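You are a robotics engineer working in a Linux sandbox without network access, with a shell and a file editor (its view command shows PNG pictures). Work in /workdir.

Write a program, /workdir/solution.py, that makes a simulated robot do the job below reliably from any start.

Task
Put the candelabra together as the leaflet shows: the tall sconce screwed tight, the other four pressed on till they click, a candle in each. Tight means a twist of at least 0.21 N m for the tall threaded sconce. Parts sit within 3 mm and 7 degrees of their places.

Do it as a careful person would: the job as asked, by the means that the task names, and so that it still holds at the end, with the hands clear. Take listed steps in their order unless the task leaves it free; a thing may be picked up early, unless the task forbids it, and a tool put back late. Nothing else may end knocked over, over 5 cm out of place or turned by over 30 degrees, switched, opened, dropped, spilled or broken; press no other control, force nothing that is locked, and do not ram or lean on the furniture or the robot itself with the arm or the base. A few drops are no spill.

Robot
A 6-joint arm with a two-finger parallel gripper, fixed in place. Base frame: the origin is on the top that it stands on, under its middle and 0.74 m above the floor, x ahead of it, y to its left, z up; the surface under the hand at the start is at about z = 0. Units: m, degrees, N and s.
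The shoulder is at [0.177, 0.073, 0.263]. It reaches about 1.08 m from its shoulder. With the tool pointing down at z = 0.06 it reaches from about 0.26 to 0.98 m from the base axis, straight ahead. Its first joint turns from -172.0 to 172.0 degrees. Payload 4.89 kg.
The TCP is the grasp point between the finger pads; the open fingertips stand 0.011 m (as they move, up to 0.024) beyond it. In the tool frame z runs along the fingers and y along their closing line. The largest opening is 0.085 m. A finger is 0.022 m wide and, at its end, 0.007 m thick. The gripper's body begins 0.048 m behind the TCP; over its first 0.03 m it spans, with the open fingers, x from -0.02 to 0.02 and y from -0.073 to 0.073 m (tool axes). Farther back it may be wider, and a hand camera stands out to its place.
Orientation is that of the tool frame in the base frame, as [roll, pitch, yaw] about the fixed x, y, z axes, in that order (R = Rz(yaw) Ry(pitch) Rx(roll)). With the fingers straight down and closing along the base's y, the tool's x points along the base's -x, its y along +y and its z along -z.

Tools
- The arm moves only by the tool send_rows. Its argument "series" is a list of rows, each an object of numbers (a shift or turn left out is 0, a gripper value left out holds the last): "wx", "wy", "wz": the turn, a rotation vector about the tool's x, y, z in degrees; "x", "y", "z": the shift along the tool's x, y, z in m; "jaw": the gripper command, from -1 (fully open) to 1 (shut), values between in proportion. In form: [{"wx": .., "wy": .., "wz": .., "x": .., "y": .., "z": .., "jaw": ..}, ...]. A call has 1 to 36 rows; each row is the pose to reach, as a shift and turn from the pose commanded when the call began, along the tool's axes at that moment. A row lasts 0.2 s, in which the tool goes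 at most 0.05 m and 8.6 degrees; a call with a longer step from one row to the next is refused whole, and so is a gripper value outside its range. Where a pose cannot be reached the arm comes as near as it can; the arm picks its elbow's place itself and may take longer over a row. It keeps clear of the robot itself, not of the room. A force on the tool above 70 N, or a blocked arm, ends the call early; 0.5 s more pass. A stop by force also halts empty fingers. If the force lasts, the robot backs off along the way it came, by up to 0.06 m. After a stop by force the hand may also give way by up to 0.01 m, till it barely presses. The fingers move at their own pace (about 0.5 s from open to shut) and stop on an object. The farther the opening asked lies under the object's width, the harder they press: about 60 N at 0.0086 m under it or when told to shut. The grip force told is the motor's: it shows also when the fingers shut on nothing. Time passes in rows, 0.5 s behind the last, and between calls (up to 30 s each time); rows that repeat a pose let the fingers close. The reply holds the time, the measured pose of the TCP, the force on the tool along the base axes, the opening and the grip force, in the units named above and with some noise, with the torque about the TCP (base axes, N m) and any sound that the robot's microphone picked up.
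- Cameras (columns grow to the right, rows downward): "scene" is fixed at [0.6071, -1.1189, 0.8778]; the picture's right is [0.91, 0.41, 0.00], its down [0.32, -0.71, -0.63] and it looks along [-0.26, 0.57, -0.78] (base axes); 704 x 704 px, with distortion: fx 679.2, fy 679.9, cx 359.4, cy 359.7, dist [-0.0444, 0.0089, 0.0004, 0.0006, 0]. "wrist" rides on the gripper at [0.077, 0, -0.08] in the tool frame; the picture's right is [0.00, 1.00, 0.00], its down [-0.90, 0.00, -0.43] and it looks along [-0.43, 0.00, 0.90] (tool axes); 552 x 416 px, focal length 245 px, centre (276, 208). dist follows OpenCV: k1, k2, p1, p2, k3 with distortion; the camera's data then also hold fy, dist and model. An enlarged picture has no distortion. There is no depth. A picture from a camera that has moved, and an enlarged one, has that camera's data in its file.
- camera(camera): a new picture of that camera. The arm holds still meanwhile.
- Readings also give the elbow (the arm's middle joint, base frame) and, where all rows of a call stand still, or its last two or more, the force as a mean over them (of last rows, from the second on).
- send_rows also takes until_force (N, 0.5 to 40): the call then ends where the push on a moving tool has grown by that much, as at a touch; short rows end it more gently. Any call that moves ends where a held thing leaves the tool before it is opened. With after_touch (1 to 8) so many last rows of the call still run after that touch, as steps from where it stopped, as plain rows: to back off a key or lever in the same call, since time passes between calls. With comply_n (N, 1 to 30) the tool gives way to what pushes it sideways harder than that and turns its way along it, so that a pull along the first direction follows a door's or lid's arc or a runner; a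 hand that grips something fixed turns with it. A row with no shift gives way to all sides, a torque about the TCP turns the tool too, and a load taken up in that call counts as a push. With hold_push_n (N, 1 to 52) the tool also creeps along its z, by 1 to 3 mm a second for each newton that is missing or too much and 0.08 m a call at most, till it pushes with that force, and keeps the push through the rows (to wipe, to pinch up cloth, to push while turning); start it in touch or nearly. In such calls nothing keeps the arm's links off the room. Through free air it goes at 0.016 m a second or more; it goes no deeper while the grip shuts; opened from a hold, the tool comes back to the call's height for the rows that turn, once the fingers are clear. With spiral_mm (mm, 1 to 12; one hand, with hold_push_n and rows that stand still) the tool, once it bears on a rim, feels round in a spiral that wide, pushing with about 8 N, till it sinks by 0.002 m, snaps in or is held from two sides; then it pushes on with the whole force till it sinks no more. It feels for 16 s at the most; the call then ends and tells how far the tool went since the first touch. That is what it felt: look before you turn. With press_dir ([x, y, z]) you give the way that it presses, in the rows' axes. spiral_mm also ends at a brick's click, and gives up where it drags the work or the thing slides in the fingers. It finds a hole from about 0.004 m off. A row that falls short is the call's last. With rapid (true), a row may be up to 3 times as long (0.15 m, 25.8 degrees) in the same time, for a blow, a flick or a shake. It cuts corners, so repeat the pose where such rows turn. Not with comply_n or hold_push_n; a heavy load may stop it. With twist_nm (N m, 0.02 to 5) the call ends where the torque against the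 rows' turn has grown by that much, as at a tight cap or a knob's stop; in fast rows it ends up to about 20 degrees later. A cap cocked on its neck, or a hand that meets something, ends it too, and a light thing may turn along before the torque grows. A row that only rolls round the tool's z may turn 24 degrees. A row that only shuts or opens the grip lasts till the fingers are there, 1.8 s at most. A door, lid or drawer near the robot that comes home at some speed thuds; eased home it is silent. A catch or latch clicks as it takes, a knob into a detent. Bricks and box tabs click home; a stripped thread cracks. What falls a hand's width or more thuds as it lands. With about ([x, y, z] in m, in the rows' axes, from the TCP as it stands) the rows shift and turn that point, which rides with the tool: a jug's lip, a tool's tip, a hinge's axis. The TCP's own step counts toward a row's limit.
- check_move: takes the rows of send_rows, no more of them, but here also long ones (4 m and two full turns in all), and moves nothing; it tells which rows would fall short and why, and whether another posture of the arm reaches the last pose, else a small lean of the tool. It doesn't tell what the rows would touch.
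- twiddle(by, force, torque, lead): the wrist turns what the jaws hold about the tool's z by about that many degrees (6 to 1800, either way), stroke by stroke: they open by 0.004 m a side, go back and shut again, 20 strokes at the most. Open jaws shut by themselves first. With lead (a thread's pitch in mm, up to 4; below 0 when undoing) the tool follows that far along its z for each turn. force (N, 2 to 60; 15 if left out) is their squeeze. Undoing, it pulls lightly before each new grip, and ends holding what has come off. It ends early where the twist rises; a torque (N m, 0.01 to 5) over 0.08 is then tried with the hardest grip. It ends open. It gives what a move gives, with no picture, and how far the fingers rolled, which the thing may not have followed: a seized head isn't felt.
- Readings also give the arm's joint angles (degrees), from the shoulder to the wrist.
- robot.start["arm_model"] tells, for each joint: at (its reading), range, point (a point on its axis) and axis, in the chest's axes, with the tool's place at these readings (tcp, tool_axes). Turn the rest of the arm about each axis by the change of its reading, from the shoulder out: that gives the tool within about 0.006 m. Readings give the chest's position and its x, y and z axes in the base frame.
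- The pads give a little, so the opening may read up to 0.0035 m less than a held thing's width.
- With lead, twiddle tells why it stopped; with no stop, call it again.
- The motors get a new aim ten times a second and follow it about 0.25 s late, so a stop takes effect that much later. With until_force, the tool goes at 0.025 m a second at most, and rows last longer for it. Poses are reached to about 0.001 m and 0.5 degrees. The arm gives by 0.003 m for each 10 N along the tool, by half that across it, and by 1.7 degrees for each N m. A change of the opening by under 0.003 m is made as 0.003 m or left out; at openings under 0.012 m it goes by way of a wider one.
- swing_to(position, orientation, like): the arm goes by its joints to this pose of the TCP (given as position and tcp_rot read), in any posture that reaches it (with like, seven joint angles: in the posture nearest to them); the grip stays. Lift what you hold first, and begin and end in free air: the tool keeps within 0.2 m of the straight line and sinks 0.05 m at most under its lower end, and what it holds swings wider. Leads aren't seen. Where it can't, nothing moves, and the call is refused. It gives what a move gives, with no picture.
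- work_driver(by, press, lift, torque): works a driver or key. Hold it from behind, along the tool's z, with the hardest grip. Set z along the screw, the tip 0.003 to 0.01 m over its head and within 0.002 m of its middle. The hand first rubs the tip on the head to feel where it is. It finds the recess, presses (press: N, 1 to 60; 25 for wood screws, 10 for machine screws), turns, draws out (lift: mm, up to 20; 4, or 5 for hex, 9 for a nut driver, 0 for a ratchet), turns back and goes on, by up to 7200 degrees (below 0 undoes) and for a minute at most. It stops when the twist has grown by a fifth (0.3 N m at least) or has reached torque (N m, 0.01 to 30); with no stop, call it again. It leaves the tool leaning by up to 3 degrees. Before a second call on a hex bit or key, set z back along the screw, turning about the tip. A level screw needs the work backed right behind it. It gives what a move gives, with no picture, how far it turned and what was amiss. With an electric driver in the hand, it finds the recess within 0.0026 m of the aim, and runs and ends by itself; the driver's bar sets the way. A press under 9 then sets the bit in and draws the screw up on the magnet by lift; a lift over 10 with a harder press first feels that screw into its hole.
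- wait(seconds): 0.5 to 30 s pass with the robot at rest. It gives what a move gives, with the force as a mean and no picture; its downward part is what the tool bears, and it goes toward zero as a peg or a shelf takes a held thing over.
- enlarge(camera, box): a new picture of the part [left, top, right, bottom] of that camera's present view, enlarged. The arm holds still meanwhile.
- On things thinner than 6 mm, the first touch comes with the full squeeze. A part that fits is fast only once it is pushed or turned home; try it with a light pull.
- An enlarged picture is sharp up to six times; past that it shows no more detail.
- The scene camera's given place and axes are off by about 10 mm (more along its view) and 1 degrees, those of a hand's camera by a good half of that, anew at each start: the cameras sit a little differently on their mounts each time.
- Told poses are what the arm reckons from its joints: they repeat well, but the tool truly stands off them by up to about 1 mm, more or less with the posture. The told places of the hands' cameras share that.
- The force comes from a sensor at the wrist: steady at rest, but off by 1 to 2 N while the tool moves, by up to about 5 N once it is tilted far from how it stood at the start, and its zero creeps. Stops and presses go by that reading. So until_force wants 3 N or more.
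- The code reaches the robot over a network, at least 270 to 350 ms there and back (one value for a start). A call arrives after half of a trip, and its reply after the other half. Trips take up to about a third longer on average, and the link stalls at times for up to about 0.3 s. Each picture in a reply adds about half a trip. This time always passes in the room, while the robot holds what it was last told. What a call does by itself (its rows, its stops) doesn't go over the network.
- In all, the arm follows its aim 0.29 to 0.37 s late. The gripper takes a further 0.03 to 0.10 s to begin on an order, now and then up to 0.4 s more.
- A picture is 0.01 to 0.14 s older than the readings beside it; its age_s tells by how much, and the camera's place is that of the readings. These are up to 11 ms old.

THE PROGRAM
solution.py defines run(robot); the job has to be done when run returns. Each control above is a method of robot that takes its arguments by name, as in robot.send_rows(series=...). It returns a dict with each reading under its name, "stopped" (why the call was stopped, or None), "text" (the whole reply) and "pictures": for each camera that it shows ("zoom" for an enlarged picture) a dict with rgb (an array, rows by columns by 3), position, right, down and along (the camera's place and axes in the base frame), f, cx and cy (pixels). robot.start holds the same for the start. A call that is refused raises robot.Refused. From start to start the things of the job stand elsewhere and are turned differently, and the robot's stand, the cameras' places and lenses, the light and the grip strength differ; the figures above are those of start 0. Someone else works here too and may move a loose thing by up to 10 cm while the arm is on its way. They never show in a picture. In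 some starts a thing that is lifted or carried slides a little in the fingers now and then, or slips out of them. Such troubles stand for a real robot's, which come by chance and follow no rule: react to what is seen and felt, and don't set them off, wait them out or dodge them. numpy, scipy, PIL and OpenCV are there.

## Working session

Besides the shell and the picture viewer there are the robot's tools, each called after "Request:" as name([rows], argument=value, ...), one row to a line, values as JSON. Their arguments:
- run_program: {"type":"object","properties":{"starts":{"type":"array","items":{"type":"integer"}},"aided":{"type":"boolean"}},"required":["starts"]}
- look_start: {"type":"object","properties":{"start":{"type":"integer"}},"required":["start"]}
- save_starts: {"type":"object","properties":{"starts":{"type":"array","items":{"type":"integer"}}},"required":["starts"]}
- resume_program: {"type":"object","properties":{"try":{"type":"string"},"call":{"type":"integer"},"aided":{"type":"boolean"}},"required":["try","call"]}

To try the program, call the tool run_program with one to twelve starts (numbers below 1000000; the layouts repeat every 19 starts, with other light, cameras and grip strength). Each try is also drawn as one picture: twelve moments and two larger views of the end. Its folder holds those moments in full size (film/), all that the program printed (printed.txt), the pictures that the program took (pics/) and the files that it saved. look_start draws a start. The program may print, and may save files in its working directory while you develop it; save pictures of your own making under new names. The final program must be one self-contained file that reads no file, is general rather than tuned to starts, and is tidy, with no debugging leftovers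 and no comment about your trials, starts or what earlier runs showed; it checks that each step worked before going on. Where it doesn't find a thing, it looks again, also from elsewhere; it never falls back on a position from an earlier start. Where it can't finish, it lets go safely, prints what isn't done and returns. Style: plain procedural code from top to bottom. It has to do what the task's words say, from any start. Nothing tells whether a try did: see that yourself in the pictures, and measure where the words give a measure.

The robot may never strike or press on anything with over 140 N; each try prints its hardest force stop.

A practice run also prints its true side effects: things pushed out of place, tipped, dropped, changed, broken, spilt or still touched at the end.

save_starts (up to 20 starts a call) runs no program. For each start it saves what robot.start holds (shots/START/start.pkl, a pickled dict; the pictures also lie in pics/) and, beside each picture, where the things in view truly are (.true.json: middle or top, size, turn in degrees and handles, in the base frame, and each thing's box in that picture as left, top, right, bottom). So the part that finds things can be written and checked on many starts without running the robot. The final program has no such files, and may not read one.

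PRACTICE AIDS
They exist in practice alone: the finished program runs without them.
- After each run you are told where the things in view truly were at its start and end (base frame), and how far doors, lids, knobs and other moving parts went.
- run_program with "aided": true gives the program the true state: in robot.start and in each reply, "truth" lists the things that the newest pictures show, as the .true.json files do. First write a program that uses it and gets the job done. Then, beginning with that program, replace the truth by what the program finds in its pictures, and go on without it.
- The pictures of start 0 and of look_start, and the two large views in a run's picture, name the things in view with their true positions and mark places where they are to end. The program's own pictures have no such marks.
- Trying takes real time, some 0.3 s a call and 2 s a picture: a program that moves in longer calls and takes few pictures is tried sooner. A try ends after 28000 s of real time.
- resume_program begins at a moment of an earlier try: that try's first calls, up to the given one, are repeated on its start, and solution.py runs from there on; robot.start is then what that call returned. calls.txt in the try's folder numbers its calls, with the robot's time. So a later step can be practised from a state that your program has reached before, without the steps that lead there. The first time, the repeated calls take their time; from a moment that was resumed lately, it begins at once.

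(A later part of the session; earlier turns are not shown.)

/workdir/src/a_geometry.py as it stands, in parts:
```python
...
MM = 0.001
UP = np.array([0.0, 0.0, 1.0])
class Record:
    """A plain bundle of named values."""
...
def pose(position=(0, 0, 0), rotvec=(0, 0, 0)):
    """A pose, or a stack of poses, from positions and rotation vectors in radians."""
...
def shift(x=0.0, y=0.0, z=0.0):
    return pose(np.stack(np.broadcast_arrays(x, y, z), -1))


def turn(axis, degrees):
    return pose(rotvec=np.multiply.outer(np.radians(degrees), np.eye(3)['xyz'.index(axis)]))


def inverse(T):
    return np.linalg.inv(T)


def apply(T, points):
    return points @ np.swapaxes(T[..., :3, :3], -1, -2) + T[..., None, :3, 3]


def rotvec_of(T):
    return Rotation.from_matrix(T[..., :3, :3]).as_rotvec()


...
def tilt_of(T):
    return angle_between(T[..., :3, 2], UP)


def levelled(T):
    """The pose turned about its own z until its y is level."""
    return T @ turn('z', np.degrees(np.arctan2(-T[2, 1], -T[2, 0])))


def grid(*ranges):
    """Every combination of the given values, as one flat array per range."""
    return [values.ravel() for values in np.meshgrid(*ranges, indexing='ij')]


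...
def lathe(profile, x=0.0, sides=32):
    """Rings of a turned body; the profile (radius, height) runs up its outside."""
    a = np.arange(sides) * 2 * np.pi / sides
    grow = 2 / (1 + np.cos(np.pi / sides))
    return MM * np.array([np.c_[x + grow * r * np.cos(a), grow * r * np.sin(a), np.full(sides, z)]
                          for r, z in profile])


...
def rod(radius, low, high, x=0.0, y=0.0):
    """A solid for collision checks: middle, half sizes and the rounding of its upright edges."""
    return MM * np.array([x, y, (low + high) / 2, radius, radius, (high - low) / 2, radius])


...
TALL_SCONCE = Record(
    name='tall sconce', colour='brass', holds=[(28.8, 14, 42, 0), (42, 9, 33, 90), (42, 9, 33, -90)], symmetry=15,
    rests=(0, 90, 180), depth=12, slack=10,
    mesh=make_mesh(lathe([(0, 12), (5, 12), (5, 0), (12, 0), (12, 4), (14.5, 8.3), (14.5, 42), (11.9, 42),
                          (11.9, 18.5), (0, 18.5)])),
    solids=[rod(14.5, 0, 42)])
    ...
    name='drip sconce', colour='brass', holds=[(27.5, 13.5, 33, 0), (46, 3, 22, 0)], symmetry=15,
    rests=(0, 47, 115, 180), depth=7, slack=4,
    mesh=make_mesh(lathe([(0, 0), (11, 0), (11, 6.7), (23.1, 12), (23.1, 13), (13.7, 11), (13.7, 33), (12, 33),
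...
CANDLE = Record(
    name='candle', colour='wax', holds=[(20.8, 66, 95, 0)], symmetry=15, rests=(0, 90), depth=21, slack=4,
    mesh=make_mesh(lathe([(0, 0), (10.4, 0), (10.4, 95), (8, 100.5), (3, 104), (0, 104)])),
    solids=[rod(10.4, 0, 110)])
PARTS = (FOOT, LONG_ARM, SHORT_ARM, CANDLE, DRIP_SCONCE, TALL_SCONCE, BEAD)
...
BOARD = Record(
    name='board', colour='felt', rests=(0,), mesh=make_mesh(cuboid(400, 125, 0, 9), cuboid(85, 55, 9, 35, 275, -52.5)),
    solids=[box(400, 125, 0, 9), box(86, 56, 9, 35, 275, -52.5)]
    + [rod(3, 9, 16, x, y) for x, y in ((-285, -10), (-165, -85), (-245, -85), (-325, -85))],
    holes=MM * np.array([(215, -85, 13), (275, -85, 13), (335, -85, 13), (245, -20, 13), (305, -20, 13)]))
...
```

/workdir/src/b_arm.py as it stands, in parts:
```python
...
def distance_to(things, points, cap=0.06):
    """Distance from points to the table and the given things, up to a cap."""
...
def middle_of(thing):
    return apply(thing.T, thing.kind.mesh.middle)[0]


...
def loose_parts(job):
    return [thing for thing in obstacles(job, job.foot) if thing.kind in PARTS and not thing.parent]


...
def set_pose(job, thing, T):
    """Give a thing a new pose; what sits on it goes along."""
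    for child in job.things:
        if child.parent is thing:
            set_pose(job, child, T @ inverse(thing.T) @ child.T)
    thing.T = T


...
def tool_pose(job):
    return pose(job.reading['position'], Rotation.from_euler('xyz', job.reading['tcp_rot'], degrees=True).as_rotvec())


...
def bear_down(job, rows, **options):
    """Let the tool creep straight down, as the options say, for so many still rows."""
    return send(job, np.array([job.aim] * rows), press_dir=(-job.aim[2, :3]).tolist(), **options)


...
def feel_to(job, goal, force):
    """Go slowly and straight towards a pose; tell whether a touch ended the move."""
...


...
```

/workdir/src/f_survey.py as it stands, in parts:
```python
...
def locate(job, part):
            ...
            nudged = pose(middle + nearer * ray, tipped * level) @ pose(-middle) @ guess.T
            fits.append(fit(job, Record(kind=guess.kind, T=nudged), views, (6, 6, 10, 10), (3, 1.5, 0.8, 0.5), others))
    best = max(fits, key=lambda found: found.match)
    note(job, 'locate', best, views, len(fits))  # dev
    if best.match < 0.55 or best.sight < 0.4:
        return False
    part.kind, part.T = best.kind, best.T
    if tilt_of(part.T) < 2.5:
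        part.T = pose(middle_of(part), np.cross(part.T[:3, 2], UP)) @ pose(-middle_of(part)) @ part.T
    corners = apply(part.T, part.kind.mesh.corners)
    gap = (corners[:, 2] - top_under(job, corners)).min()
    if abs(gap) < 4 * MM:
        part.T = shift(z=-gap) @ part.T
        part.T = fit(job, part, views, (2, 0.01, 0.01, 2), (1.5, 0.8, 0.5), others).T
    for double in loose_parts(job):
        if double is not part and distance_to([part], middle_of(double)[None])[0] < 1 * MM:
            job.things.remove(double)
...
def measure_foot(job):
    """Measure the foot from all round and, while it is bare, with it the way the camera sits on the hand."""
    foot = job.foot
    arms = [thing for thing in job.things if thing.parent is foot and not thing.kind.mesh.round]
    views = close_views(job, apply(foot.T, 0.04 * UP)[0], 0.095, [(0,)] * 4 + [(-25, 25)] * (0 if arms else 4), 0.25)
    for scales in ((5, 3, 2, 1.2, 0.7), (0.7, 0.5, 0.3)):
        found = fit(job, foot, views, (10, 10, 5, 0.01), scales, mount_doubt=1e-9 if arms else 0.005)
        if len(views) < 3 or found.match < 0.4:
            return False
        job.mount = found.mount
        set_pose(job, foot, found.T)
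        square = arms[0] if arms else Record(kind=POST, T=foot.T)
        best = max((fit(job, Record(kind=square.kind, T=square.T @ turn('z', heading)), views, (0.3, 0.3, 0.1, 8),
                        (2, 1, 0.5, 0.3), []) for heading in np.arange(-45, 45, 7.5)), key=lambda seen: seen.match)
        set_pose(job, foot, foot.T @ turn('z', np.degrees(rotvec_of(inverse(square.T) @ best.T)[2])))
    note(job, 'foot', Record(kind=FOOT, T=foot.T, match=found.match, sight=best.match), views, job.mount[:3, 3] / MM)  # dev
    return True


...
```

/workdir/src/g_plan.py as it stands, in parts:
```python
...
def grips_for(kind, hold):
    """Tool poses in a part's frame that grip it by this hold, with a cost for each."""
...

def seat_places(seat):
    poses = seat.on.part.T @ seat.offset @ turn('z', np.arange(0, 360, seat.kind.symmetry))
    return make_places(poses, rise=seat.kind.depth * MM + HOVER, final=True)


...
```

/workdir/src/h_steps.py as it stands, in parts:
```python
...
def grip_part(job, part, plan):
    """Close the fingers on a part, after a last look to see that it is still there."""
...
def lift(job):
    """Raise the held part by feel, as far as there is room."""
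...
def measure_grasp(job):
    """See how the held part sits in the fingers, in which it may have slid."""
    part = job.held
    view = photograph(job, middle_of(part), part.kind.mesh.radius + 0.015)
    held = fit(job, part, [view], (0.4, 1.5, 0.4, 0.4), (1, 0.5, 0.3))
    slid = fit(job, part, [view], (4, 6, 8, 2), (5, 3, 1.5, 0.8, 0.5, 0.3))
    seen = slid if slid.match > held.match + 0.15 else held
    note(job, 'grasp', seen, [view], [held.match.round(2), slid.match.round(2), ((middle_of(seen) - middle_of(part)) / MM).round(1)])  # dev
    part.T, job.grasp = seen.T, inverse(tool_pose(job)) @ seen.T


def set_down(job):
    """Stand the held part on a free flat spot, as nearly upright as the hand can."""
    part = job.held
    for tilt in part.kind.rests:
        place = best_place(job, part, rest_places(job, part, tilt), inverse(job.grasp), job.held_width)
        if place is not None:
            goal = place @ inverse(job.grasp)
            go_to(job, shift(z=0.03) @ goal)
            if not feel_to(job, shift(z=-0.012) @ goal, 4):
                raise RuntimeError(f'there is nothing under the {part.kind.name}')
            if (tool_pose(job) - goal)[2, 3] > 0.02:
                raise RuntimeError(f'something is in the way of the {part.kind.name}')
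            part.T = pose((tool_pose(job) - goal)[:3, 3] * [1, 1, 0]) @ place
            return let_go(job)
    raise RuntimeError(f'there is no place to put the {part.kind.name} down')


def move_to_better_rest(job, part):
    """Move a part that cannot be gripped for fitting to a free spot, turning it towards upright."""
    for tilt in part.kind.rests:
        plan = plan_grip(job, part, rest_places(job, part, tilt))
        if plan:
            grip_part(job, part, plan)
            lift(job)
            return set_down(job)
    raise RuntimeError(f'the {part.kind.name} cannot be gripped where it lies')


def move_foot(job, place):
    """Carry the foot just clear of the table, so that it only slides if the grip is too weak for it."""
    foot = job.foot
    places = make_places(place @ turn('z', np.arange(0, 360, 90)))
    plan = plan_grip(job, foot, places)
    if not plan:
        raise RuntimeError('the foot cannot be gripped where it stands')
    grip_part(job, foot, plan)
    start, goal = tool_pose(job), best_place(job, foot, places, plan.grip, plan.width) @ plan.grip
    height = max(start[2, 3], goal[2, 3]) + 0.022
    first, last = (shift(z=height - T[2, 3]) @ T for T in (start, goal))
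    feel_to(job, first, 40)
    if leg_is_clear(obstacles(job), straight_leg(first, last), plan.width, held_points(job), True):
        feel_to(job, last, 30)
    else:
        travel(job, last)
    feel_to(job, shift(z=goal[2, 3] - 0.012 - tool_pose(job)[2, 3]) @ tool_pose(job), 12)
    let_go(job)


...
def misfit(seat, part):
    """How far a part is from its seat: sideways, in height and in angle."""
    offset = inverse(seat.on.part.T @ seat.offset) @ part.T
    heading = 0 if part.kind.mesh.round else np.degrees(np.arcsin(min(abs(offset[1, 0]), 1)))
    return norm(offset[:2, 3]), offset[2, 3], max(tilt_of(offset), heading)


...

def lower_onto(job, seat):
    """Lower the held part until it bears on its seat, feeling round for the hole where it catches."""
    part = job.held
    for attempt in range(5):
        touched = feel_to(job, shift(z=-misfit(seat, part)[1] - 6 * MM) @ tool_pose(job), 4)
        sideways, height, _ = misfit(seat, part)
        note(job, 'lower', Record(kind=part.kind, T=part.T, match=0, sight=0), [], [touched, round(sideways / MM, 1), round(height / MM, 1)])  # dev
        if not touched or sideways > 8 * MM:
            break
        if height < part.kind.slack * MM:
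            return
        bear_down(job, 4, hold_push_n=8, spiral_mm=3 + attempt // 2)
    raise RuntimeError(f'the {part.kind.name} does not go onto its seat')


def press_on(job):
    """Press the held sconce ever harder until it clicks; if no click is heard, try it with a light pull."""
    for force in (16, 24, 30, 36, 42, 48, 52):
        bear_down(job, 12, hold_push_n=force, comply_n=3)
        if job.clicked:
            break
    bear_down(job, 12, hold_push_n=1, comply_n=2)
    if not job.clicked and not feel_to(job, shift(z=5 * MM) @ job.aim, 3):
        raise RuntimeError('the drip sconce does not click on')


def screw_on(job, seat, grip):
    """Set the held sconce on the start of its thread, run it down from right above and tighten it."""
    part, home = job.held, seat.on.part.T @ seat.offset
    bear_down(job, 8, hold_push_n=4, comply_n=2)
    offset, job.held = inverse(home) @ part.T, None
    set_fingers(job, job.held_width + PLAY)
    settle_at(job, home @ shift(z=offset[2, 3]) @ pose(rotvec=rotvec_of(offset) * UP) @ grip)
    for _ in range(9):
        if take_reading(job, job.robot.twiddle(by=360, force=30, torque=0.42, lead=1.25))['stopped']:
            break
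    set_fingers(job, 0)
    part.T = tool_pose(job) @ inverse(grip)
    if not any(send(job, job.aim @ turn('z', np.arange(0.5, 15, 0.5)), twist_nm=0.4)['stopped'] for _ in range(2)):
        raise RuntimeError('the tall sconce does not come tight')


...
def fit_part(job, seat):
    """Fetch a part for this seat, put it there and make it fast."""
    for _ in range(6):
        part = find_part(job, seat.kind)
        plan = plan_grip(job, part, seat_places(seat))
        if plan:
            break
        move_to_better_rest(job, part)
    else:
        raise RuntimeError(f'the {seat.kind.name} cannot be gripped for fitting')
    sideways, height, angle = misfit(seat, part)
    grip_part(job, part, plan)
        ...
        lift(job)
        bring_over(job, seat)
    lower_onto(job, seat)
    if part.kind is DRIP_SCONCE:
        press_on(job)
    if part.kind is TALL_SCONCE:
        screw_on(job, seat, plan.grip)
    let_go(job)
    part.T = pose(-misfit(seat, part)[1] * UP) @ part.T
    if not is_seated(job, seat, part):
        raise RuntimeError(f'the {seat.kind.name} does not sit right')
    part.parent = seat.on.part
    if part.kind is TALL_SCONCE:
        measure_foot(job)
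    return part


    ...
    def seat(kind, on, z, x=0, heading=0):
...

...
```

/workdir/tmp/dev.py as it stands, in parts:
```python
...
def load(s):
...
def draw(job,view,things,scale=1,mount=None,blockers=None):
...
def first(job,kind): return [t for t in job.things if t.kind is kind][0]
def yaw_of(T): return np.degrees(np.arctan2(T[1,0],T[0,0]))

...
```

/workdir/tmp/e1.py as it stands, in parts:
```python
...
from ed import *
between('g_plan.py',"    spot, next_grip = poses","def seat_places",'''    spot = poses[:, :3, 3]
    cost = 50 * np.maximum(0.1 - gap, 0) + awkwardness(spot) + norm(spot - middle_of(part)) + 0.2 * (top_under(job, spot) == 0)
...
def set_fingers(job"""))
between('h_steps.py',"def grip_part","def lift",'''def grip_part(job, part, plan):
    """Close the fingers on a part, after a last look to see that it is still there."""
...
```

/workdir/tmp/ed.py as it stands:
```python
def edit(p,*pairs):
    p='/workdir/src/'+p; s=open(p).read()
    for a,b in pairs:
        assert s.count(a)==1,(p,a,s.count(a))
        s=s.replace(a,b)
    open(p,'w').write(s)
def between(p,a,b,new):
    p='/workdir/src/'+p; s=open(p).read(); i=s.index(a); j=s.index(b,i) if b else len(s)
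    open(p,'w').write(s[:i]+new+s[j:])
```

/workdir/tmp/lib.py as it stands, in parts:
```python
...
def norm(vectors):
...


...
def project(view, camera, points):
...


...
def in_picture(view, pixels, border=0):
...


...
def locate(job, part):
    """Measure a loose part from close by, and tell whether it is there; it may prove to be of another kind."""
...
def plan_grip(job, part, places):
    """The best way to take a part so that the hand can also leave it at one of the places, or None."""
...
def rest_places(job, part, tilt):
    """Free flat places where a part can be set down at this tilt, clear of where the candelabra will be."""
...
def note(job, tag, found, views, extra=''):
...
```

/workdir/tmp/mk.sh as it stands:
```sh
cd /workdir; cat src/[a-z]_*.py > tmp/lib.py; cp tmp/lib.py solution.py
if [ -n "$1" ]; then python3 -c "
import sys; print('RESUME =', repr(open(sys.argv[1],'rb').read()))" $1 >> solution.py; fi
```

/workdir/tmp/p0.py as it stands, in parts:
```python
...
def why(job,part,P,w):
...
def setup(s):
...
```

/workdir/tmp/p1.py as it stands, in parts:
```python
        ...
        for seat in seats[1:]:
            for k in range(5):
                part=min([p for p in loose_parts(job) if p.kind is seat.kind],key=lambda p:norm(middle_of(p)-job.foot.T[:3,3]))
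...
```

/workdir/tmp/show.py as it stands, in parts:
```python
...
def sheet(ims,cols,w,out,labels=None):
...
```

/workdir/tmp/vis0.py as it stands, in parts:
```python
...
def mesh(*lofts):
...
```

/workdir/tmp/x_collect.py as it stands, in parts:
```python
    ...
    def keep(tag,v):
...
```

```bash
cd /workdir && cat > tmp/e2.py <<'EOF'
import sys; sys.path.insert(0,'tmp')
from ed import *
edit('a_geometry.py',
("rests=(0, 90), depth=21, slack=4,","rests=(0, 90), depth=21, slack=10,"),
("lathe([(0, 0), (10.4, 0), (10.4, 95), (8, 100.5), (3, 104), (0, 104)])","lathe([(0, 0), (9.4, 0), (10.5, 3.6), (10.5, 97.5), (8.1, 105.5), (1.2, 110), (0, 110)])"),
("solids=[rod(10.4, 0, 110)]","solids=[rod(10.5, 0, 110)]"),
("depth=7, slack=4","depth=7, slack=5"),
("def grid(","""def squared(T, frame, keep):
    \"\"\"The pose set upright in a frame, with its heading and with its offsets along the axes to keep.\"\"\"
    offset = inverse(frame) @ T
    return frame @ pose(offset[:3, 3] * keep, rotvec_of(offset) * UP)


def grid("""))
edit('f_survey.py',
("    note(job, 'foot',","""    if tilt_of(foot.T) < 1.5:
        set_pose(job, foot, squared(foot.T @ shift(z=0.06), pose(), 1) @ shift(z=-0.06))
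    note(job, 'foot',"""),
("        part.T = pose(middle_of(part), np.cross(part.T[:3, 2], UP)) @ pose(-middle_of(part)) @ part.T","        part.T = squared(part.T @ pose(kind.mesh.middle), pose(), 1) @ pose(-kind.mesh.middle)"))
between('h_steps.py',"def lower_onto","def press_on",'''def lower_onto(job, seat):
    """Lower the held part until it bears on its seat, feeling round for the hole where it catches."""
    part = job.held
    for attempt in range(5):
        if not feel_to(job, shift(z=-misfit(seat, part)[1] - 6 * MM) @ tool_pose(job), 4):
            break
        bear_down(job, 8, hold_push_n=5, comply_n=2)
        sideways, height, _ = misfit(seat, part)
        note(job, 'lower', Record(kind=part.kind, T=part.T, match=0, sight=0), [], np.array(misfit(seat, part)) / [MM, MM, 1])  # dev
        if sideways > 8 * MM:
            break
        if height < part.kind.slack * MM:
            return
        bear_down(job, 4, hold_push_n=8, spiral_mm=3 + attempt // 2)
    raise RuntimeError(f'the {part.kind.name} does not go onto its seat')


''')
edit('h_steps.py',
('''    """Set the held sconce on the start of its thread, run it down from right above and tighten it."""
    part, home = job.held, seat.on.part.T @ seat.offset
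    bear_down(job, 8, hold_push_n=4, comply_n=2)
    offset, job.held = inverse(home) @ part.T, None
''','''    """Run the sconce down from the start of its thread, turning it from right above, and tighten it."""
    part, job.held = job.held, None
'''),
("home @ shift(z=offset[2, 3]) @ pose(rotvec=rotvec_of(offset) * UP) @ grip","squared(part.T, seat_pose(seat), UP) @ grip"),
("    offset = inverse(seat.on.part.T @ seat.offset) @ part.T\n","    offset = inverse(seat_pose(seat)) @ part.T\n"),
("    part.T = pose(-misfit(seat, part)[1] * UP) @ part.T\n","    part.T = squared(part.T, seat_pose(seat), [1, 1, 0])\n"),
("    part.parent = seat.on.part\n","    part.T, part.parent = squared(part.T, seat_pose(seat), [1, 1, 0]), seat.on.part\n"),
("[held.match.round(2), slid.match.round(2), ((middle_of(seen) - middle_of(part)) / MM).round(1)]","'%.2f %.2f %s' % (held.match, slid.match, (middle_of(seen) - middle_of(part)) / MM)"))
edit('g_plan.py',("def seat_places(seat):\n    poses = seat.on.part.T @ seat.offset @","def seat_pose(seat):\n    return seat.on.part.T @ seat.offset\n\n\ndef seat_places(seat):\n    poses = seat_pose(seat) @"))
EOF
python3 tmp/e2.py && sh tmp/mk.sh && cat > tmp/p3.py <<'EOF'
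from p0 import *
s=13; job=setup(s); p=first(job,TALL_SCONCE)
print(middle_of(p)*1000,p.T[:3,2],'board',apply(inverse(first(job,BOARD).T),middle_of(p))*1000, first(job,BOARD).T[:3,3],yaw_of(first(job,BOARD).T))
for h in p.kind.holds:
  g=grips_for(p.kind,h)
  for k in np.flatnonzero(g.central)[::6]:
    for spin in (0,90,180,270):
        P=levelled(p.T)@turn('z',spin)@g.T[k]
        if tilt_of(P)>125 and abs(P[2,1])<0.3: print(h[0],spin,round(180-tilt_of(P)),round(180-tilt_of(g.T[k])),why(job,p,P,g.width+0.004),'|',why(job,p,P@shift(z=-0.075),g.width+0.004))
EOF
python3 tmp/p3.py
```

```text
[ 212.93 -165.91   22.56] [-0.13  0.99 -0.  ] board [[284.09  32.07  22.56]] [ 0.24 -0.45  0.  ] 89.99999999999999
28.8 0 45 135 reach [-83.  24. 140. 119.  90. 180.] | reach [-83.  19. 131. 105.  90. 180.]
28.8 0 30 120 reach [-83.  16. 150. 136.  90. 180.] | reach [-83.   5. 142. 117.  90. 180.]
28.8 0 15 105 reach [-83.  11. 160. 156.  90. 179.] | reach [-83.  -9. 153. 129.  90. 179.]
28.8 0 0 90 reach [-84.  20. 171. 191.  90. 179.] | reach [-84. -26. 165. 139.  90. 179.]
28.8 0 15 75 reach [-84.  nan  nan  nan  90. 178.] | reach [-85. -60. 174. 130.  89. 178.]
28.8 0 30 60 reach [ -86. -209.  169.  -10.   88.  177.] | reach [nan nan nan nan nan nan]
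28.8 0 45 45 reach [nan nan nan nan nan nan] | reach [ -39. -214.  171.   -8.  119. -146.]
28.8 180 45 45 reach [nan nan nan nan nan nan] | reach [ -39. -214.  171.   -8.  119.   34.]
28.8 180 30 60 reach [ -86. -209.  169.  -10.   88.   -3.] | reach [nan nan nan nan nan nan]
28.8 180 15 75 reach [-84.  nan  nan  nan  90.  -2.] | reach [-85. -60. 174. 130.  89.  -2.]
28.8 180 0 90 reach [-84.  20. 171. 191.  90.  -1.] | reach [-84. -26. 165. 139.  90.  -1.]
28.8 180 15 105 reach [-83.  11. 160. 156.  90.  -1.] | candle -2.7@[-19.  46. -13.] q[-83.  -9. 153. 129.  90.  -1.]
28.8 180 30 120 stand -17.8@[ 20. -72. -48.] short arm -0.0@[ -4. -30.  17.] candle -10.7@[  0.  42. -97.] candle -2.9@[ 19.  46. -13.] board -2.6@[-11.  30.  -6.] q[-83.  16. 150. 136.  90.  -0.] | candle -8.4@[  0.  46. -13.] q[-83.   5. 142. 117.  90.  -0.]
28.8 180 45 135 stand -15.8@[ 20. -72. -48.] short arm -0.2@[ -4. -30.  17.] candle -10.6@[-19.  46. -38.] candle 2.2@[ 19.  46. -13.] board -9.0@[-19.  36. -13.] q[-83.  24. 140. 119.  90.  -0.] | candle -7.0@[ 19.  46. -13.] q[-83.  19. 131. 105.  90.  -0.]
42 90 0 90 reach [-84.  19. 169. 189.  90. -91.] | reach [-84. -24. 164. 140.  90. -91.]
42 90 15 90 reach [-65.  18. 162. 175. 104. -72.] | reach [-61.  -8. 156. 143. 104. -68.]
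42 90 30 90 candle -8.0@[ -56.  -17. -122.] candle -11.6@[  0. -42. -82.] candle -11.4@[-10.  10. -82.] board -0.5@[-11.  30.  22.] q[-53.  21. 153. 158. 116. -57.] | candle -6.7@[ 10. -43. -15.] candle -3.0@[  0.  23. -23.] q[-47.   6. 146. 134. 114. -50.]
42 0 45 90 reach [-142.   32.  173.  164.   69. -158.] | reach [-151.  -10.  166.  113.   75. -165.]
42 90 45 90 candle -12.8@[ -35.  -23. -111.] candle -13.2@[ -23.   35. -141.] candle -10.6@[-10. -43. -40.] candle -10.3@[ 25.  13. -82.] board -7.4@[-19. -23. -15.] link30 -11.5 q[-45.  27. 145. 140. 124. -42.] | candle -3.2@[-20. -72. -48.] candle -10.7@[-20. -24. -48.] candle -10.3@[-20.  40. -64.] candle -1.6@[  4. -37.  15.] candle -1.4@[-11.  23.  22.] q[-38.  18. 136. 120. 121. -36.]
42 0 30 90 reach [-128.   33.  177.  188.   69. -140.] | reach [-139.  -40.  167.  102.   74. -150.]
42 0 15 90 reach [-107.   28.  176.  198.   76. -115.] | reach [-114.  -44.  167.  116.   77. -122.]
42 0 0 90 reach [-84.  19. 169. 189.  90. -91.] | reach [-84. -24. 164. 140.  90. -91.]
42 0 15 90 reach [-65.  18. 162. 175. 104. -72.] | reach [-61.  -8. 156. 143. 104. -68.]
42 0 30 90 candle -8.0@[ -56.  -17. -122.] candle -11.6@[  0. -42. -82.] candle -11.4@[-10.  10. -82.] board -0.5@[-11.  30.  22.] q[-53.  21. 153. 158. 116. -57.] | candle -6.7@[ 10. -43. -15.] candle -3.0@[  0.  23. -23.] q[-47.   6. 146. 134. 114. -50.]
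42 0 45 90 candle -12.8@[ -35.  -23. -111.] candle -13.2@[ -23.   35. -141.] candle -10.6@[-10. -43. -40.] candle -10.3@[ 25.  13. -82.] board -7.4@[-19. -23. -15.] link30 -11.5 q[-45.  27. 145. 140. 124. -42.] | candle -3.2@[-20. -72. -48.] candle -10.7@[-20. -24. -48.] candle -10.3@[-20.  40. -64.] candle -1.6@[  4. -37.  15.] candle -1.4@[-11.  23.  22.] q[-38.  18. 136. 120. 121. -36.]
42 270 45 90 reach [-142.   32.  173.  164.   69. -158.] | reach [-151.  -10.  166.  113.   75. -165.]
42 270 30 90 reach [-128.   33.  177.  188.   69. -140.] | reach [-139.  -40.  167.  102.   74. -150.]
42 270 15 90 reach [-107.   28.  176.  198.   76. -115.] | reach [-114.  -44.  167.  116.   77. -122.]
42 270 0 90 reach [-84.  19. 169. 189.  90. -91.] | reach [-84. -24. 164. 140.  90. -91.]
42 270 15 90 reach [-65.  18. 162. 175. 104. -72.] | reach [-61.  -8. 156. 143. 104. -68.]
42 270 30 90 candle -8.0@[ -56.  -17. -122.] candle -11.6@[  0. -42. -82.] candle -11.4@[-10.  10. -82.] board -0.5@[-11.  30.  22.] q[-53.  21. 153. 158. 116. -57.] | candle -6.7@[ 10. -43. -15.] candle -3.0@[  0.  23. -23.] q[-47.   6. 146. 134. 114. -50.]
42 180 45 90 reach [-142.   32.  173.  164.   69. -158.] | reach [-151.  -10.  166.  113.   75. -165.]
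42 270 45 90 candle -12.8@[ -35.  -23. -111.] candle -13.2@[ -23.   35. -141.] candle -10.6@[-10. -43. -40.] candle -10.3@[ 25.  13. -82.] board -7.4@[-19. -23. -15.] link30 -11.5 q[-45.  27. 145. 140. 124. -42.] | candle -3.2@[-20. -72. -48.] candle -10.7@[-20. -24. -48.] candle -10.3@[-20.  40. -64.] candle -1.6@[  4. -37.  15.] candle -1.4@[-11.  23.  22.] q[-38.  18. 136. 120. 121. -36.]
42 180 30 90 reach [-128.   33.  177.  188.   69. -140.] | reach [-139.  -40.  167.  102.   74. -150.]
42 180 15 90 reach [-107.   28.  176.  198.   76. -115.] | reach [-114.  -44.  167.  116.   77. -122.]
42 180 0 90 reach [-84.  19. 169. 189.  90. -91.] | reach [-84. -24. 164. 140.  90. -91.]
42 180 15 90 reach [-65.  18. 162. 175. 104. -72.] | reach [-61.  -8. 156. 143. 104. -68.]
42 180 30 90 candle -8.0@[ -56.  -17. -122.] candle -11.6@[  0. -42. -82.] candle -11.4@[-10.  10. -82.] board -0.5@[-11.  30.  22.] q[-53.  21. 153. 158. 116. -57.] | candle -6.7@[ 10. -43. -15.] candle -3.0@[  0.  23. -23.] q[-47.   6. 146. 134. 114. -50.]
42 90 45 90 reach [-142.   32.  173.  164.   69. -158.] | reach [-151.  -10.  166.  113.   75. -165.]
42 180 45 90 candle -12.8@[ -35.  -23. -111.] candle -13.2@[ -23.   35. -141.] candle -10.6@[-10. -43. -40.] candle -10.3@[ 25.  13. -82.] board -7.4@[-19. -23. -15.] link30 -11.5 q[-45.  27. 145. 140. 124. -42.] | candle -3.2@[-20. -72. -48.] candle -10.7@[-20. -24. -48.] candle -10.3@[-20.  40. -64.] candle -1.6@[  4. -37.  15.] candle -1.4@[-11.  23.  22.] q[-38.  18. 136. 120. 121. -36.]
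42 90 30 90 reach [-128.   33.  177.  188.   69. -140.] | reach [-139.  -40.  167.  102.   74. -150.]
42 90 15 90 reach [-107.   28.  176.  198.   76. -115.] | reach [-114.  -44.  167.  116.   77. -122.]
42 270 0 90 reach [-84.  19. 169. 189.  90.  89.] | reach [-84. -24. 164. 140.  90.  89.]
42 270 15 90 reach [-107.   28.  176.  198.   76.   65.] | reach [-114.  -44.  167.  116.   77.   58.]
42 270 30 90 reach [-128.   33.  177.  188.   69.   40.] | reach [-139.  -40.  167.  102.   74.   30.]
42 0 45 90 candle -12.8@[  35.   23. -111.] candle -13.2@[  23.  -35. -141.] candle -10.6@[ 10.  43. -40.] candle -10.6@[-24. -17. -83.] board -14.7@[ 97. -17. -80.] link30 -11.5 q[-45.  27. 145. 140. 124. 138.] | candle -3.2@[ 20.  72. -48.] candle -10.7@[ 20.  24. -48.] candle -10.3@[ 20. -40. -64.] candle -1.6@[-4. 37. 15.] candle -1.4@[ 11. -23.  22.] q[-38.  18. 136. 120. 121. 144.]
42 270 45 90 reach [-142.   32.  173.  164.   69.   22.] | reach [-151.  -10.  166.  113.   75.   15.]
42 0 30 90 candle -8.1@[  65.   17. -104.] candle 2.7@[  65.  -17. -116.] candle -11.6@[  0.  42. -82.] candle -11.4@[ 10. -10. -82.] board -0.5@[ 11. -30.  22.] q[-53.  21. 153. 158. 116. 123.] | candle -6.7@[-10.  43. -15.] candle -3.0@[  0. -23. -23.] q[-47.   6. 146. 134. 114. 130.]
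42 0 15 90 reach [-65.  18. 162. 175. 104. 108.] | reach [-61.  -8. 156. 143. 104. 112.]
42 0 0 90 reach [-84.  19. 169. 189.  90.  89.] | reach [-84. -24. 164. 140.  90.  89.]
42 0 15 90 reach [-107.   28.  176.  198.   76.   65.] | reach [-114.  -44.  167.  116.   77.   58.]
42 0 30 90 reach [-128.   33.  177.  188.   69.   40.] | reach [-139.  -40.  167.  102.   74.   30.]
42 0 45 90 reach [-142.   32.  173.  164.   69.   22.] | reach [-151.  -10.  166.  113.   75.   15.]
42 90 45 90 candle -12.8@[  35.   23. -111.] candle -13.2@[  23.  -35. -141.] candle -10.6@[ 10.  43. -40.] candle -10.6@[-24. -17. -83.] board -14.7@[ 97. -17. -80.] link30 -11.5 q[-45.  27. 145. 140. 124. 138.] | candle -3.2@[ 20.  72. -48.] candle -10.7@[ 20.  24. -48.] candle -10.3@[ 20. -40. -64.] candle -1.6@[-4. 37. 15.] candle -1.4@[ 11. -23.  22.] q[-38.  18. 136. 120. 121. 144.]
42 90 30 90 candle -8.1@[  65.   17. -104.] candle 2.7@[  65.  -17. -116.] candle -11.6@[  0.  42. -82.] candle -11.4@[ 10. -10. -82.] board -0.5@[ 11. -30.  22.] q[-53.  21. 153. 158. 116. 123.] | candle -6.7@[-10.  43. -15.] candle -3.0@[  0. -23. -23.] q[-47.   6. 146. 134. 114. 130.]
42 90 15 90 reach [-65.  18. 162. 175. 104. 108.] | reach [-61.  -8. 156. 143. 104. 112.]
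42 90 0 90 reach [-84.  19. 169. 189.  90.  89.] | reach [-84. -24. 164. 140.  90.  89.]
42 90 15 90 reach [-107.   28.  176.  198.   76.   65.] | reach [-114.  -44.  167.  116.   77.   58.]
42 90 30 90 reach [-128.   33.  177.  188.   69.   40.] | reach [-139.  -40.  167.  102.   74.   30.]
42 90 45 90 reach [-142.   32.  173.  164.   69.   22.] | reach [-151.  -10.  166.  113.   75.   15.]
42 180 45 90 candle -12.8@[  35.   23. -111.] candle -13.2@[  23.  -35. -141.] candle -10.6@[ 10.  43. -40.] candle -10.6@[-24. -17. -83.] board -14.7@[ 97. -17. -80.] link30 -11.5 q[-45.  27. 145. 140. 124. 138.] | candle -3.2@[ 20.  72. -48.] candle -10.7@[ 20.  24. -48.] candle -10.3@[ 20. -40. -64.] candle -1.6@[-4. 37. 15.] candle -1.4@[ 11. -23.  22.] q[-38.  18. 136. 120. 121. 144.]
42 180 30 90 candle -8.1@[  65.   17. -104.] candle 2.7@[  65.  -17. -116.] candle -11.6@[  0.  42. -82.] candle -11.4@[ 10. -10. -82.] board -0.5@[ 11. -30.  22.] q[-53.  21. 153. 158. 116. 123.] | candle -6.7@[-10.  43. -15.] candle -3.0@[  0. -23. -23.] q[-47.   6. 146. 134. 114. 130.]
42 180 15 90 reach [-65.  18. 162. 175. 104. 108.] | reach [-61.  -8. 156. 143. 104. 112.]
42 180 0 90 reach [-84.  19. 169. 189.  90.  89.] | reach [-84. -24. 164. 140.  90.  89.]
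42 180 15 90 reach [-107.   28.  176.  198.   76.   65.] | reach [-114.  -44.  167.  116.   77.   58.]
42 180 30 90 reach [-128.   33.  177.  188.   69.   40.] | reach [-139.  -40.  167.  102.   74.   30.]
42 180 45 90 reach [-142.   32.  173.  164.   69.   22.] | reach [-151.  -10.  166.  113.   75.   15.]
42 270 45 90 candle -12.8@[  35.   23. -111.] candle -13.2@[  23.  -35. -141.] candle -10.6@[ 10.  43. -40.] candle -10.6@[-24. -17. -83.] board -14.7@[ 97. -17. -80.] link30 -11.5 q[-45.  27. 145. 140. 124. 138.] | candle -3.2@[ 20.  72. -48.] candle -10.7@[ 20.  24. -48.] candle -10.3@[ 20. -40. -64.] candle -1.6@[-4. 37. 15.] candle -1.4@[ 11. -23.  22.] q[-38.  18. 136. 120. 121. 144.]
42 270 30 90 candle -8.1@[  65.   17. -104.] candle 2.7@[  65.  -17. -116.] candle -11.6@[  0.  42. -82.] candle -11.4@[ 10. -10. -82.] board -0.5@[ 11. -30.  22.] q[-53.  21. 153. 158. 116. 123.] | candle -6.7@[-10.  43. -15.] candle -3.0@[  0. -23. -23.] q[-47.   6. 146. 134. 114. 130.]
42 270 15 90 reach [-65.  18. 162. 175. 104. 108.] | reach [-61.  -8. 156. 143. 104. 112.]
```

Request:
look_start(start=13)

```text
time_s: 0.0
position: [0.2607, -0.3518, 0.272]
tcp_rot: [-179.9, 0.0, 179.9]
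ft_force: [0.0, 0.0, 0.0]
torque: [0.0, 0.0, 0.0]
width: 0.0851
grasp_force: 0.0
joint angles: [-79.6, -9.8, 0.0, 125.2, 115.5, 90.0, -79.5]
elbow: [0.0542, 0.072, 0.6819]
chest position: [-0.0001, -0.0, 0.263]
chest axes: [[1.0, 0.0, 0.0], [0.0, 1.0, 0.0], [0.0, 0.0, 1.0]]
pictures: runs/024_start13/pics/000_scene.png, runs/024_start13/pics/000_wrist.png
```

View /workdir/runs/024_start13/pics/000_scene.png

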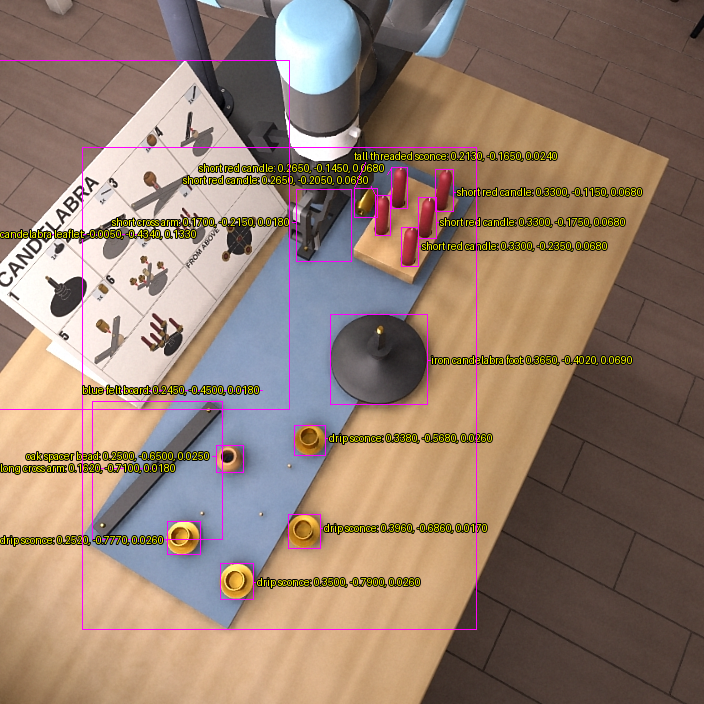

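```bash
cd /workdir && cat > tmp/v2.py <<'EOF'
from p0 import *
job=setup(13); p=first(job,TALL_SCONCE); ims=[]
for v in job.views:
    c=project(v,v.told@job.mount,middle_of(p))[0]
    if in_picture(v,c,10) and v.tag in('tile','overfull'): ims.append(draw(job,v,[p],1))
sheet(ims[:2],2,900,'tmp/g.png')
for t in job.things: print(t.kind.name,middle_of(t)*1000,round(yaw_of(t.T)))
import pickle; print(pickle.load(open('shots/13/start.pkl','rb'))['arm_model'])
EOF
python3 tmp/v2.py
```

```text
stand [  5. -59. 199.] 0
foot [ 364.79 -403.13   67.97] 151
long arm [ 162. -710.   18.] 80
candle [ 330. -235.   68.] 90
candle [ 330. -175.   68.] 90
short arm [ 170. -215.   18.] 90
candle [ 330. -115.   68.] 90
candle [ 265. -205.   68.] 90
bead [ 250. -650.   25.] 90
candle [ 265. -145.   68.] 90
drip sconce [ 252. -777.   26.] -39
drip sconce [ 350. -790.   26.] 41
drip sconce [ 396. -686.   17.] 48
drip sconce [ 338. -568.   26.] -70
tall sconce [ 212.93 -165.91   22.56] -126
board [ 245.  -450.    17.5] 90
leaflet [  15.72 -436.43  137.24] 87
{'at': [-79.64, -9.8, 0.0, 125.19, 115.47, 89.98, -79.54], 'range': [[-170.0, 170.0], [-95.0, 112.0], [0.0, 0.0], [2.0, 164.0], [-66.0, 273.0], [-170.0, 170.0], [-175.0, 175.0]], 'point': [[0.06, 0.0, 0.0], [0.1958, 0.0248, 0.0], [0.1958, 0.0248, 0.0], [0.0539, 0.0724, 0.4188], [0.1176, -0.2759, 0.2507], [0.2425, -0.2531, 0.2507], [0.2605, -0.3516, 0.1509]], 'axis': [[0.0, 0.0, 1.0], [0.9837, 0.1798, 0.0], [0.0, 0.0, 0.0], [0.9837, 0.1798, 0.0], [-0.9837, -0.1798, 0.0], [-0.1798, 0.9837, -0.0014], [0.0006, -0.0013, -1.0]], 'slides': [False, False, False, False, False, False, False], 'tcp': [0.2606, -0.3518, 0.0088], 'tool_axes': [[-1.0, 0.0018, -0.0006], [0.0018, 1.0, -0.0013], [0.0006, -0.0013, -1.0]]}
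```

View /workdir/tmp/g.png

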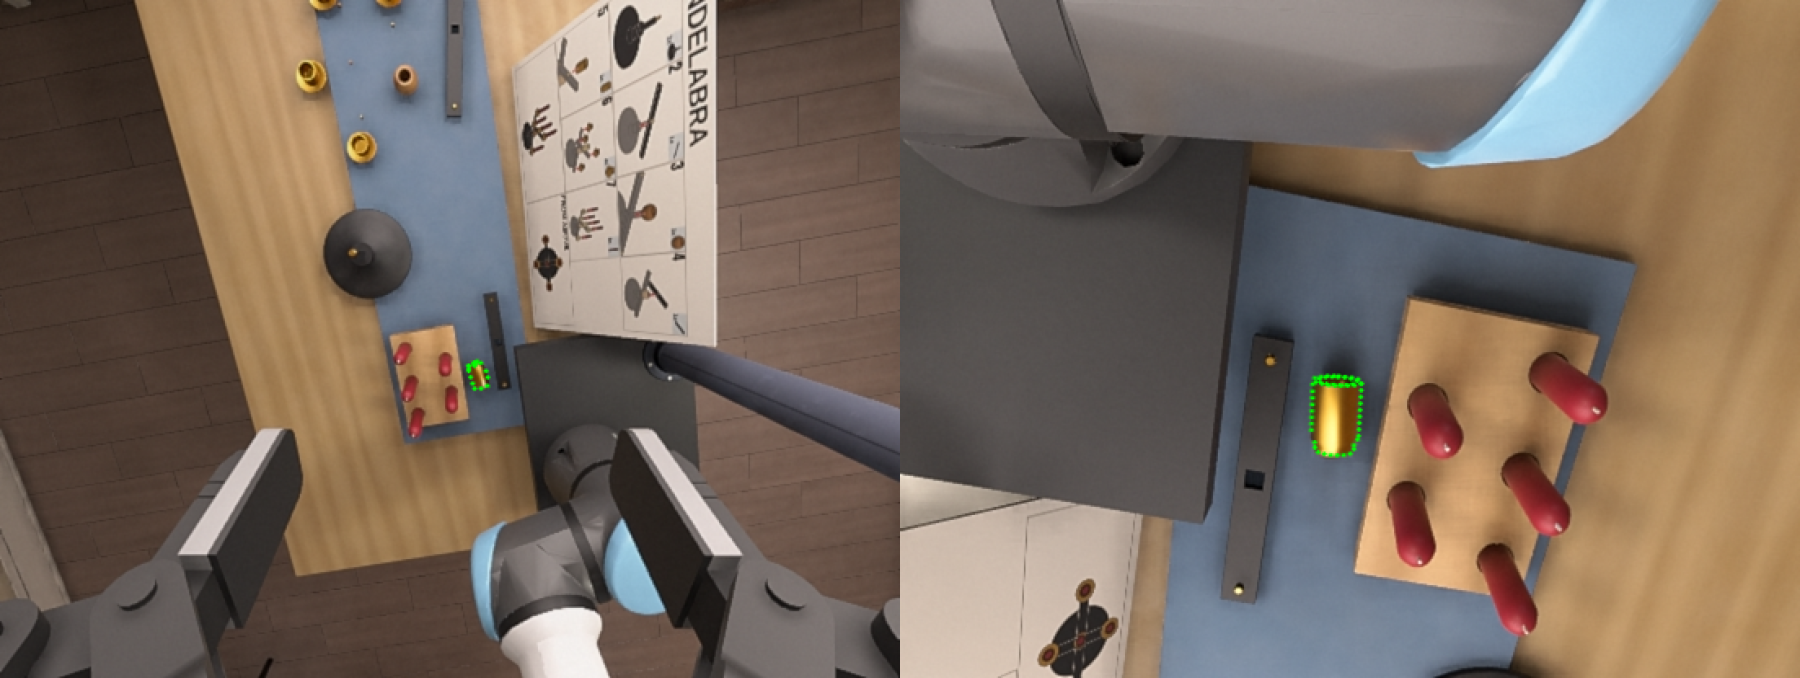

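```bash
cd /workdir && cat > tmp/e3.py <<'EOF'
import sys; sys.path.insert(0,'tmp')
from ed import *
between('h_steps.py',"def move_to_better_rest","def move_foot",'''def move_to_better_rest(job, part):
    """Move a part that cannot be gripped for fitting to a free spot, turning it towards upright.

    Where it cannot be gripped at all, the nearest of the parts that hem it in is moved instead.
    """
    away = {other: distance_to([other], middle_of(part)[None] + UP * 0.001, 0.2)[0] for other in loose_parts(job)}
    for other in sorted(away, key=away.get):
        if other is part or away[other] < 0.13 and locate(job, other):
            for tilt in other.kind.rests:
                plan = plan_grip(job, other, rest_places(job, other, tilt))
                if plan:
                    grip_part(job, other, plan)
                    lift(job)
                    return set_down(job)
    raise RuntimeError(f'the {part.kind.name} cannot be gripped where it lies')


''')
edit('h_steps.py',("    away = {other: distance_to([other], middle_of(part)[None] + UP * 0.001, 0.2)[0] for other in loose_parts(job)}","    away = {other: norm((middle_of(other) - middle_of(part))[:2]) for other in loose_parts(job)}"),("away[other] < 0.13","away[other] < 0.15"),
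("    for _ in range(6):\n        part = find_part","    for _ in range(10):\n        part = find_part"))
s=open('tmp/p1.py').read()
s=s.replace("""                for tilt in part.kind.rests:
                    plan=plan_grip(job,part,rest_places(job,part,tilt))
                    if plan: break
                else: raise RuntimeError('no grip '+part.kind.name)
""","""                away = {other: norm((middle_of(other) - middle_of(part))[:2]) for other in loose_parts(job)}
                for part,tilt in [(o,t) for o in sorted(away,key=away.get) if away[o]<0.15 for t in o.kind.rests]:
                    plan=plan_grip(job,part,rest_places(job,part,tilt))
                    if plan: break
                else: raise RuntimeError('no grip '+seat.kind.name)
""").replace("for k in range(5):","for k in range(10):")
open('tmp/p1.py','w').write(s)
EOF
python3 tmp/e3.py && sh tmp/mk.sh && (python3 tmp/p1.py 13 110 112 115 > tmp/o1.txt 2>&1 & python3 tmp/p1.py 113 106 109 117 105 > tmp/o2.txt 2>&1; wait; cat tmp/o1.txt tmp/o2.txt)
```

```text
13 68s foot stays; short aside(t15 l15 w24+8 ->0 2.7s); candl aside(t15 l15 w21+8 ->0 17.2s); candl aside(t7 l7 w21+8 ->0 14.7s); candl aside(t0 l0 w21+8 ->0 13.9s); tall  aside(t30 l90 w42+8 ->90 7.0s); tall  aside(t45 l45 w29+8 ->0 0.4s)
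110 11s foot stays; tall  aside(t0 l90 w29+8 ->90 3.5s); tall  aside(t45 l45 w29+8 ->0 0.5s); drip  aside(t22 l22 w28+8 ->0 0.5s)
112 10s foot stays; long  aside(t8 l7 w24+8 ->0 0.8s); short aside(t0 l0 w24+8 ->0 0.4s); tall  aside(t41 l60 w29+8 ->0 1.2s); drip  aside(t22 l22 w28+8 ->0 0.6s)
115 22s foot moves 124 to [720. 100.   0.]; t0 l0 w12+8; foot stays; long  aside(t7 l7 w24+8 ->0 1.1s); tall  aside(t23 l90 w42+8 ->90 10.0s); tall  aside(t45 l45 w29+8 ->0 0.5s); drip  aside(t8 l8 w28+8 ->0 0.6s); candl t7 l7 w21+8
113 72s foot stays; short aside(t15 l15 w24+8 ->0 2.7s); candl aside(t15 l15 w21+8 ->0 18.2s); candl aside(t7 l7 w21+8 ->0 15.5s); candl aside(t0 l0 w21+8 ->0 14.2s); tall  aside(t30 l90 w42+8 ->90 9.1s); tall  aside(t45 l45 w29+8 ->0 0.5s)
106 11s foot stays; tall  aside(t17 l97 w29+8 ->90 1.3s); tall  aside(t45 l45 w29+8 ->0 0.5s); drip  aside(t7 l7 w28+8 ->0 1.0s); drip  aside(t15 l15 w28+8 ->0 0.6s)
109 9s foot stays; tall  aside(t34 l60 w29+8 ->0 0.6s); drip  aside(t7 l7 w28+8 ->0 0.6s)
117 12s foot stays; tall  aside(t15 l90 w29+8 ->90 3.3s); tall  aside(t45 l45 w29+8 ->0 0.5s); drip  aside(t8 l7 w28+8 ->0 0.6s)
105 10s foot moves 42 to [ 240. -540.    9.]; t0 l0 w12+8; foot stays; tall  aside(t54 l52 w29+8 ->0 0.5s); drip  aside(t8 l7 w28+8 ->0 0.6s); candl t8 l8 w21+8
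```

Request:
run_program(starts=[16], aided=true)

```text
start 16: the program ran to its end; ended at 7 s after 3 calls; force stops 0; side effects: none; picture: runs/025_start16/film.png
truly, at the start (base frame, m): iron candelabra foot middle [0.43, -0.538, 0.068], turned -106.0 degrees; long cross arm middle [0.212, -0.774, 0.018], turned 90.0 degrees; short red candle middle [0.38, -0.34, 0.068], turned 90.0 degrees; short red candle middle [0.38, -0.28, 0.068], turned 90.0 degrees; short cross arm middle [0.22, -0.319, 0.018], turned 90.0 degrees; short red candle middle [0.381, -0.22, 0.068], turned 90.0 degrees; short red candle middle [0.315, -0.309, 0.068], turned 90.0 degrees; oak spacer bead middle [0.304, -0.687, 0.025], turned 68.0 degrees; short red candle middle [0.315, -0.249, 0.068], turned 90.0 degrees; drip sconce middle [0.298, -0.823, 0.026], turned -134.0 degrees; drip sconce middle [0.377, -0.88, 0.026], turned 90.0 degrees; drip sconce middle [0.432, -0.789, 0.019], turned 38.0 degrees; drip sconce middle [0.378, -0.72, 0.026], turned 90.0 degrees; tall threaded sconce middle [0.452, -0.343, 0.015], turned 7.0 degrees; candelabra leaflet middle [0.017, -0.554, 0.133], turned 91.0 degrees; blue felt board middle [0.294, -0.554, 0.018], turned 90.0 degrees
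truly, at the end (base frame, m): iron candelabra foot middle [0.43, -0.538, 0.068], turned -106.0 degrees; long cross arm middle [0.212, -0.774, 0.018], turned 90.0 degrees; short red candle middle [0.38, -0.34, 0.068], turned 90.0 degrees; short red candle middle [0.38, -0.28, 0.068], turned 90.0 degrees; short cross arm middle [0.22, -0.319, 0.018], turned 90.0 degrees; short red candle middle [0.381, -0.22, 0.068], turned 90.0 degrees; short red candle middle [0.315, -0.309, 0.068], turned 90.0 degrees; oak spacer bead middle [0.304, -0.687, 0.025], turned 68.0 degrees; short red candle middle [0.315, -0.249, 0.068], turned 90.0 degrees; drip sconce middle [0.298, -0.823, 0.026], turned -134.0 degrees; drip sconce middle [0.377, -0.88, 0.026], turned 90.0 degrees; drip sconce middle [0.432, -0.789, 0.019], turned 38.0 degrees; drip sconce middle [0.378, -0.72, 0.026], turned 90.0 degrees; tall threaded sconce middle [0.452, -0.343, 0.015], turned 7.0 degrees
Giving up: a move fell short (None).
Not fitted: foot, long arm, bead, short arm, tall sconce, drip sconce, drip sconce, drip sconce, drip sconce, candle, candle, candle, candle, candle.
time 6 calls 3 cpu 1
```

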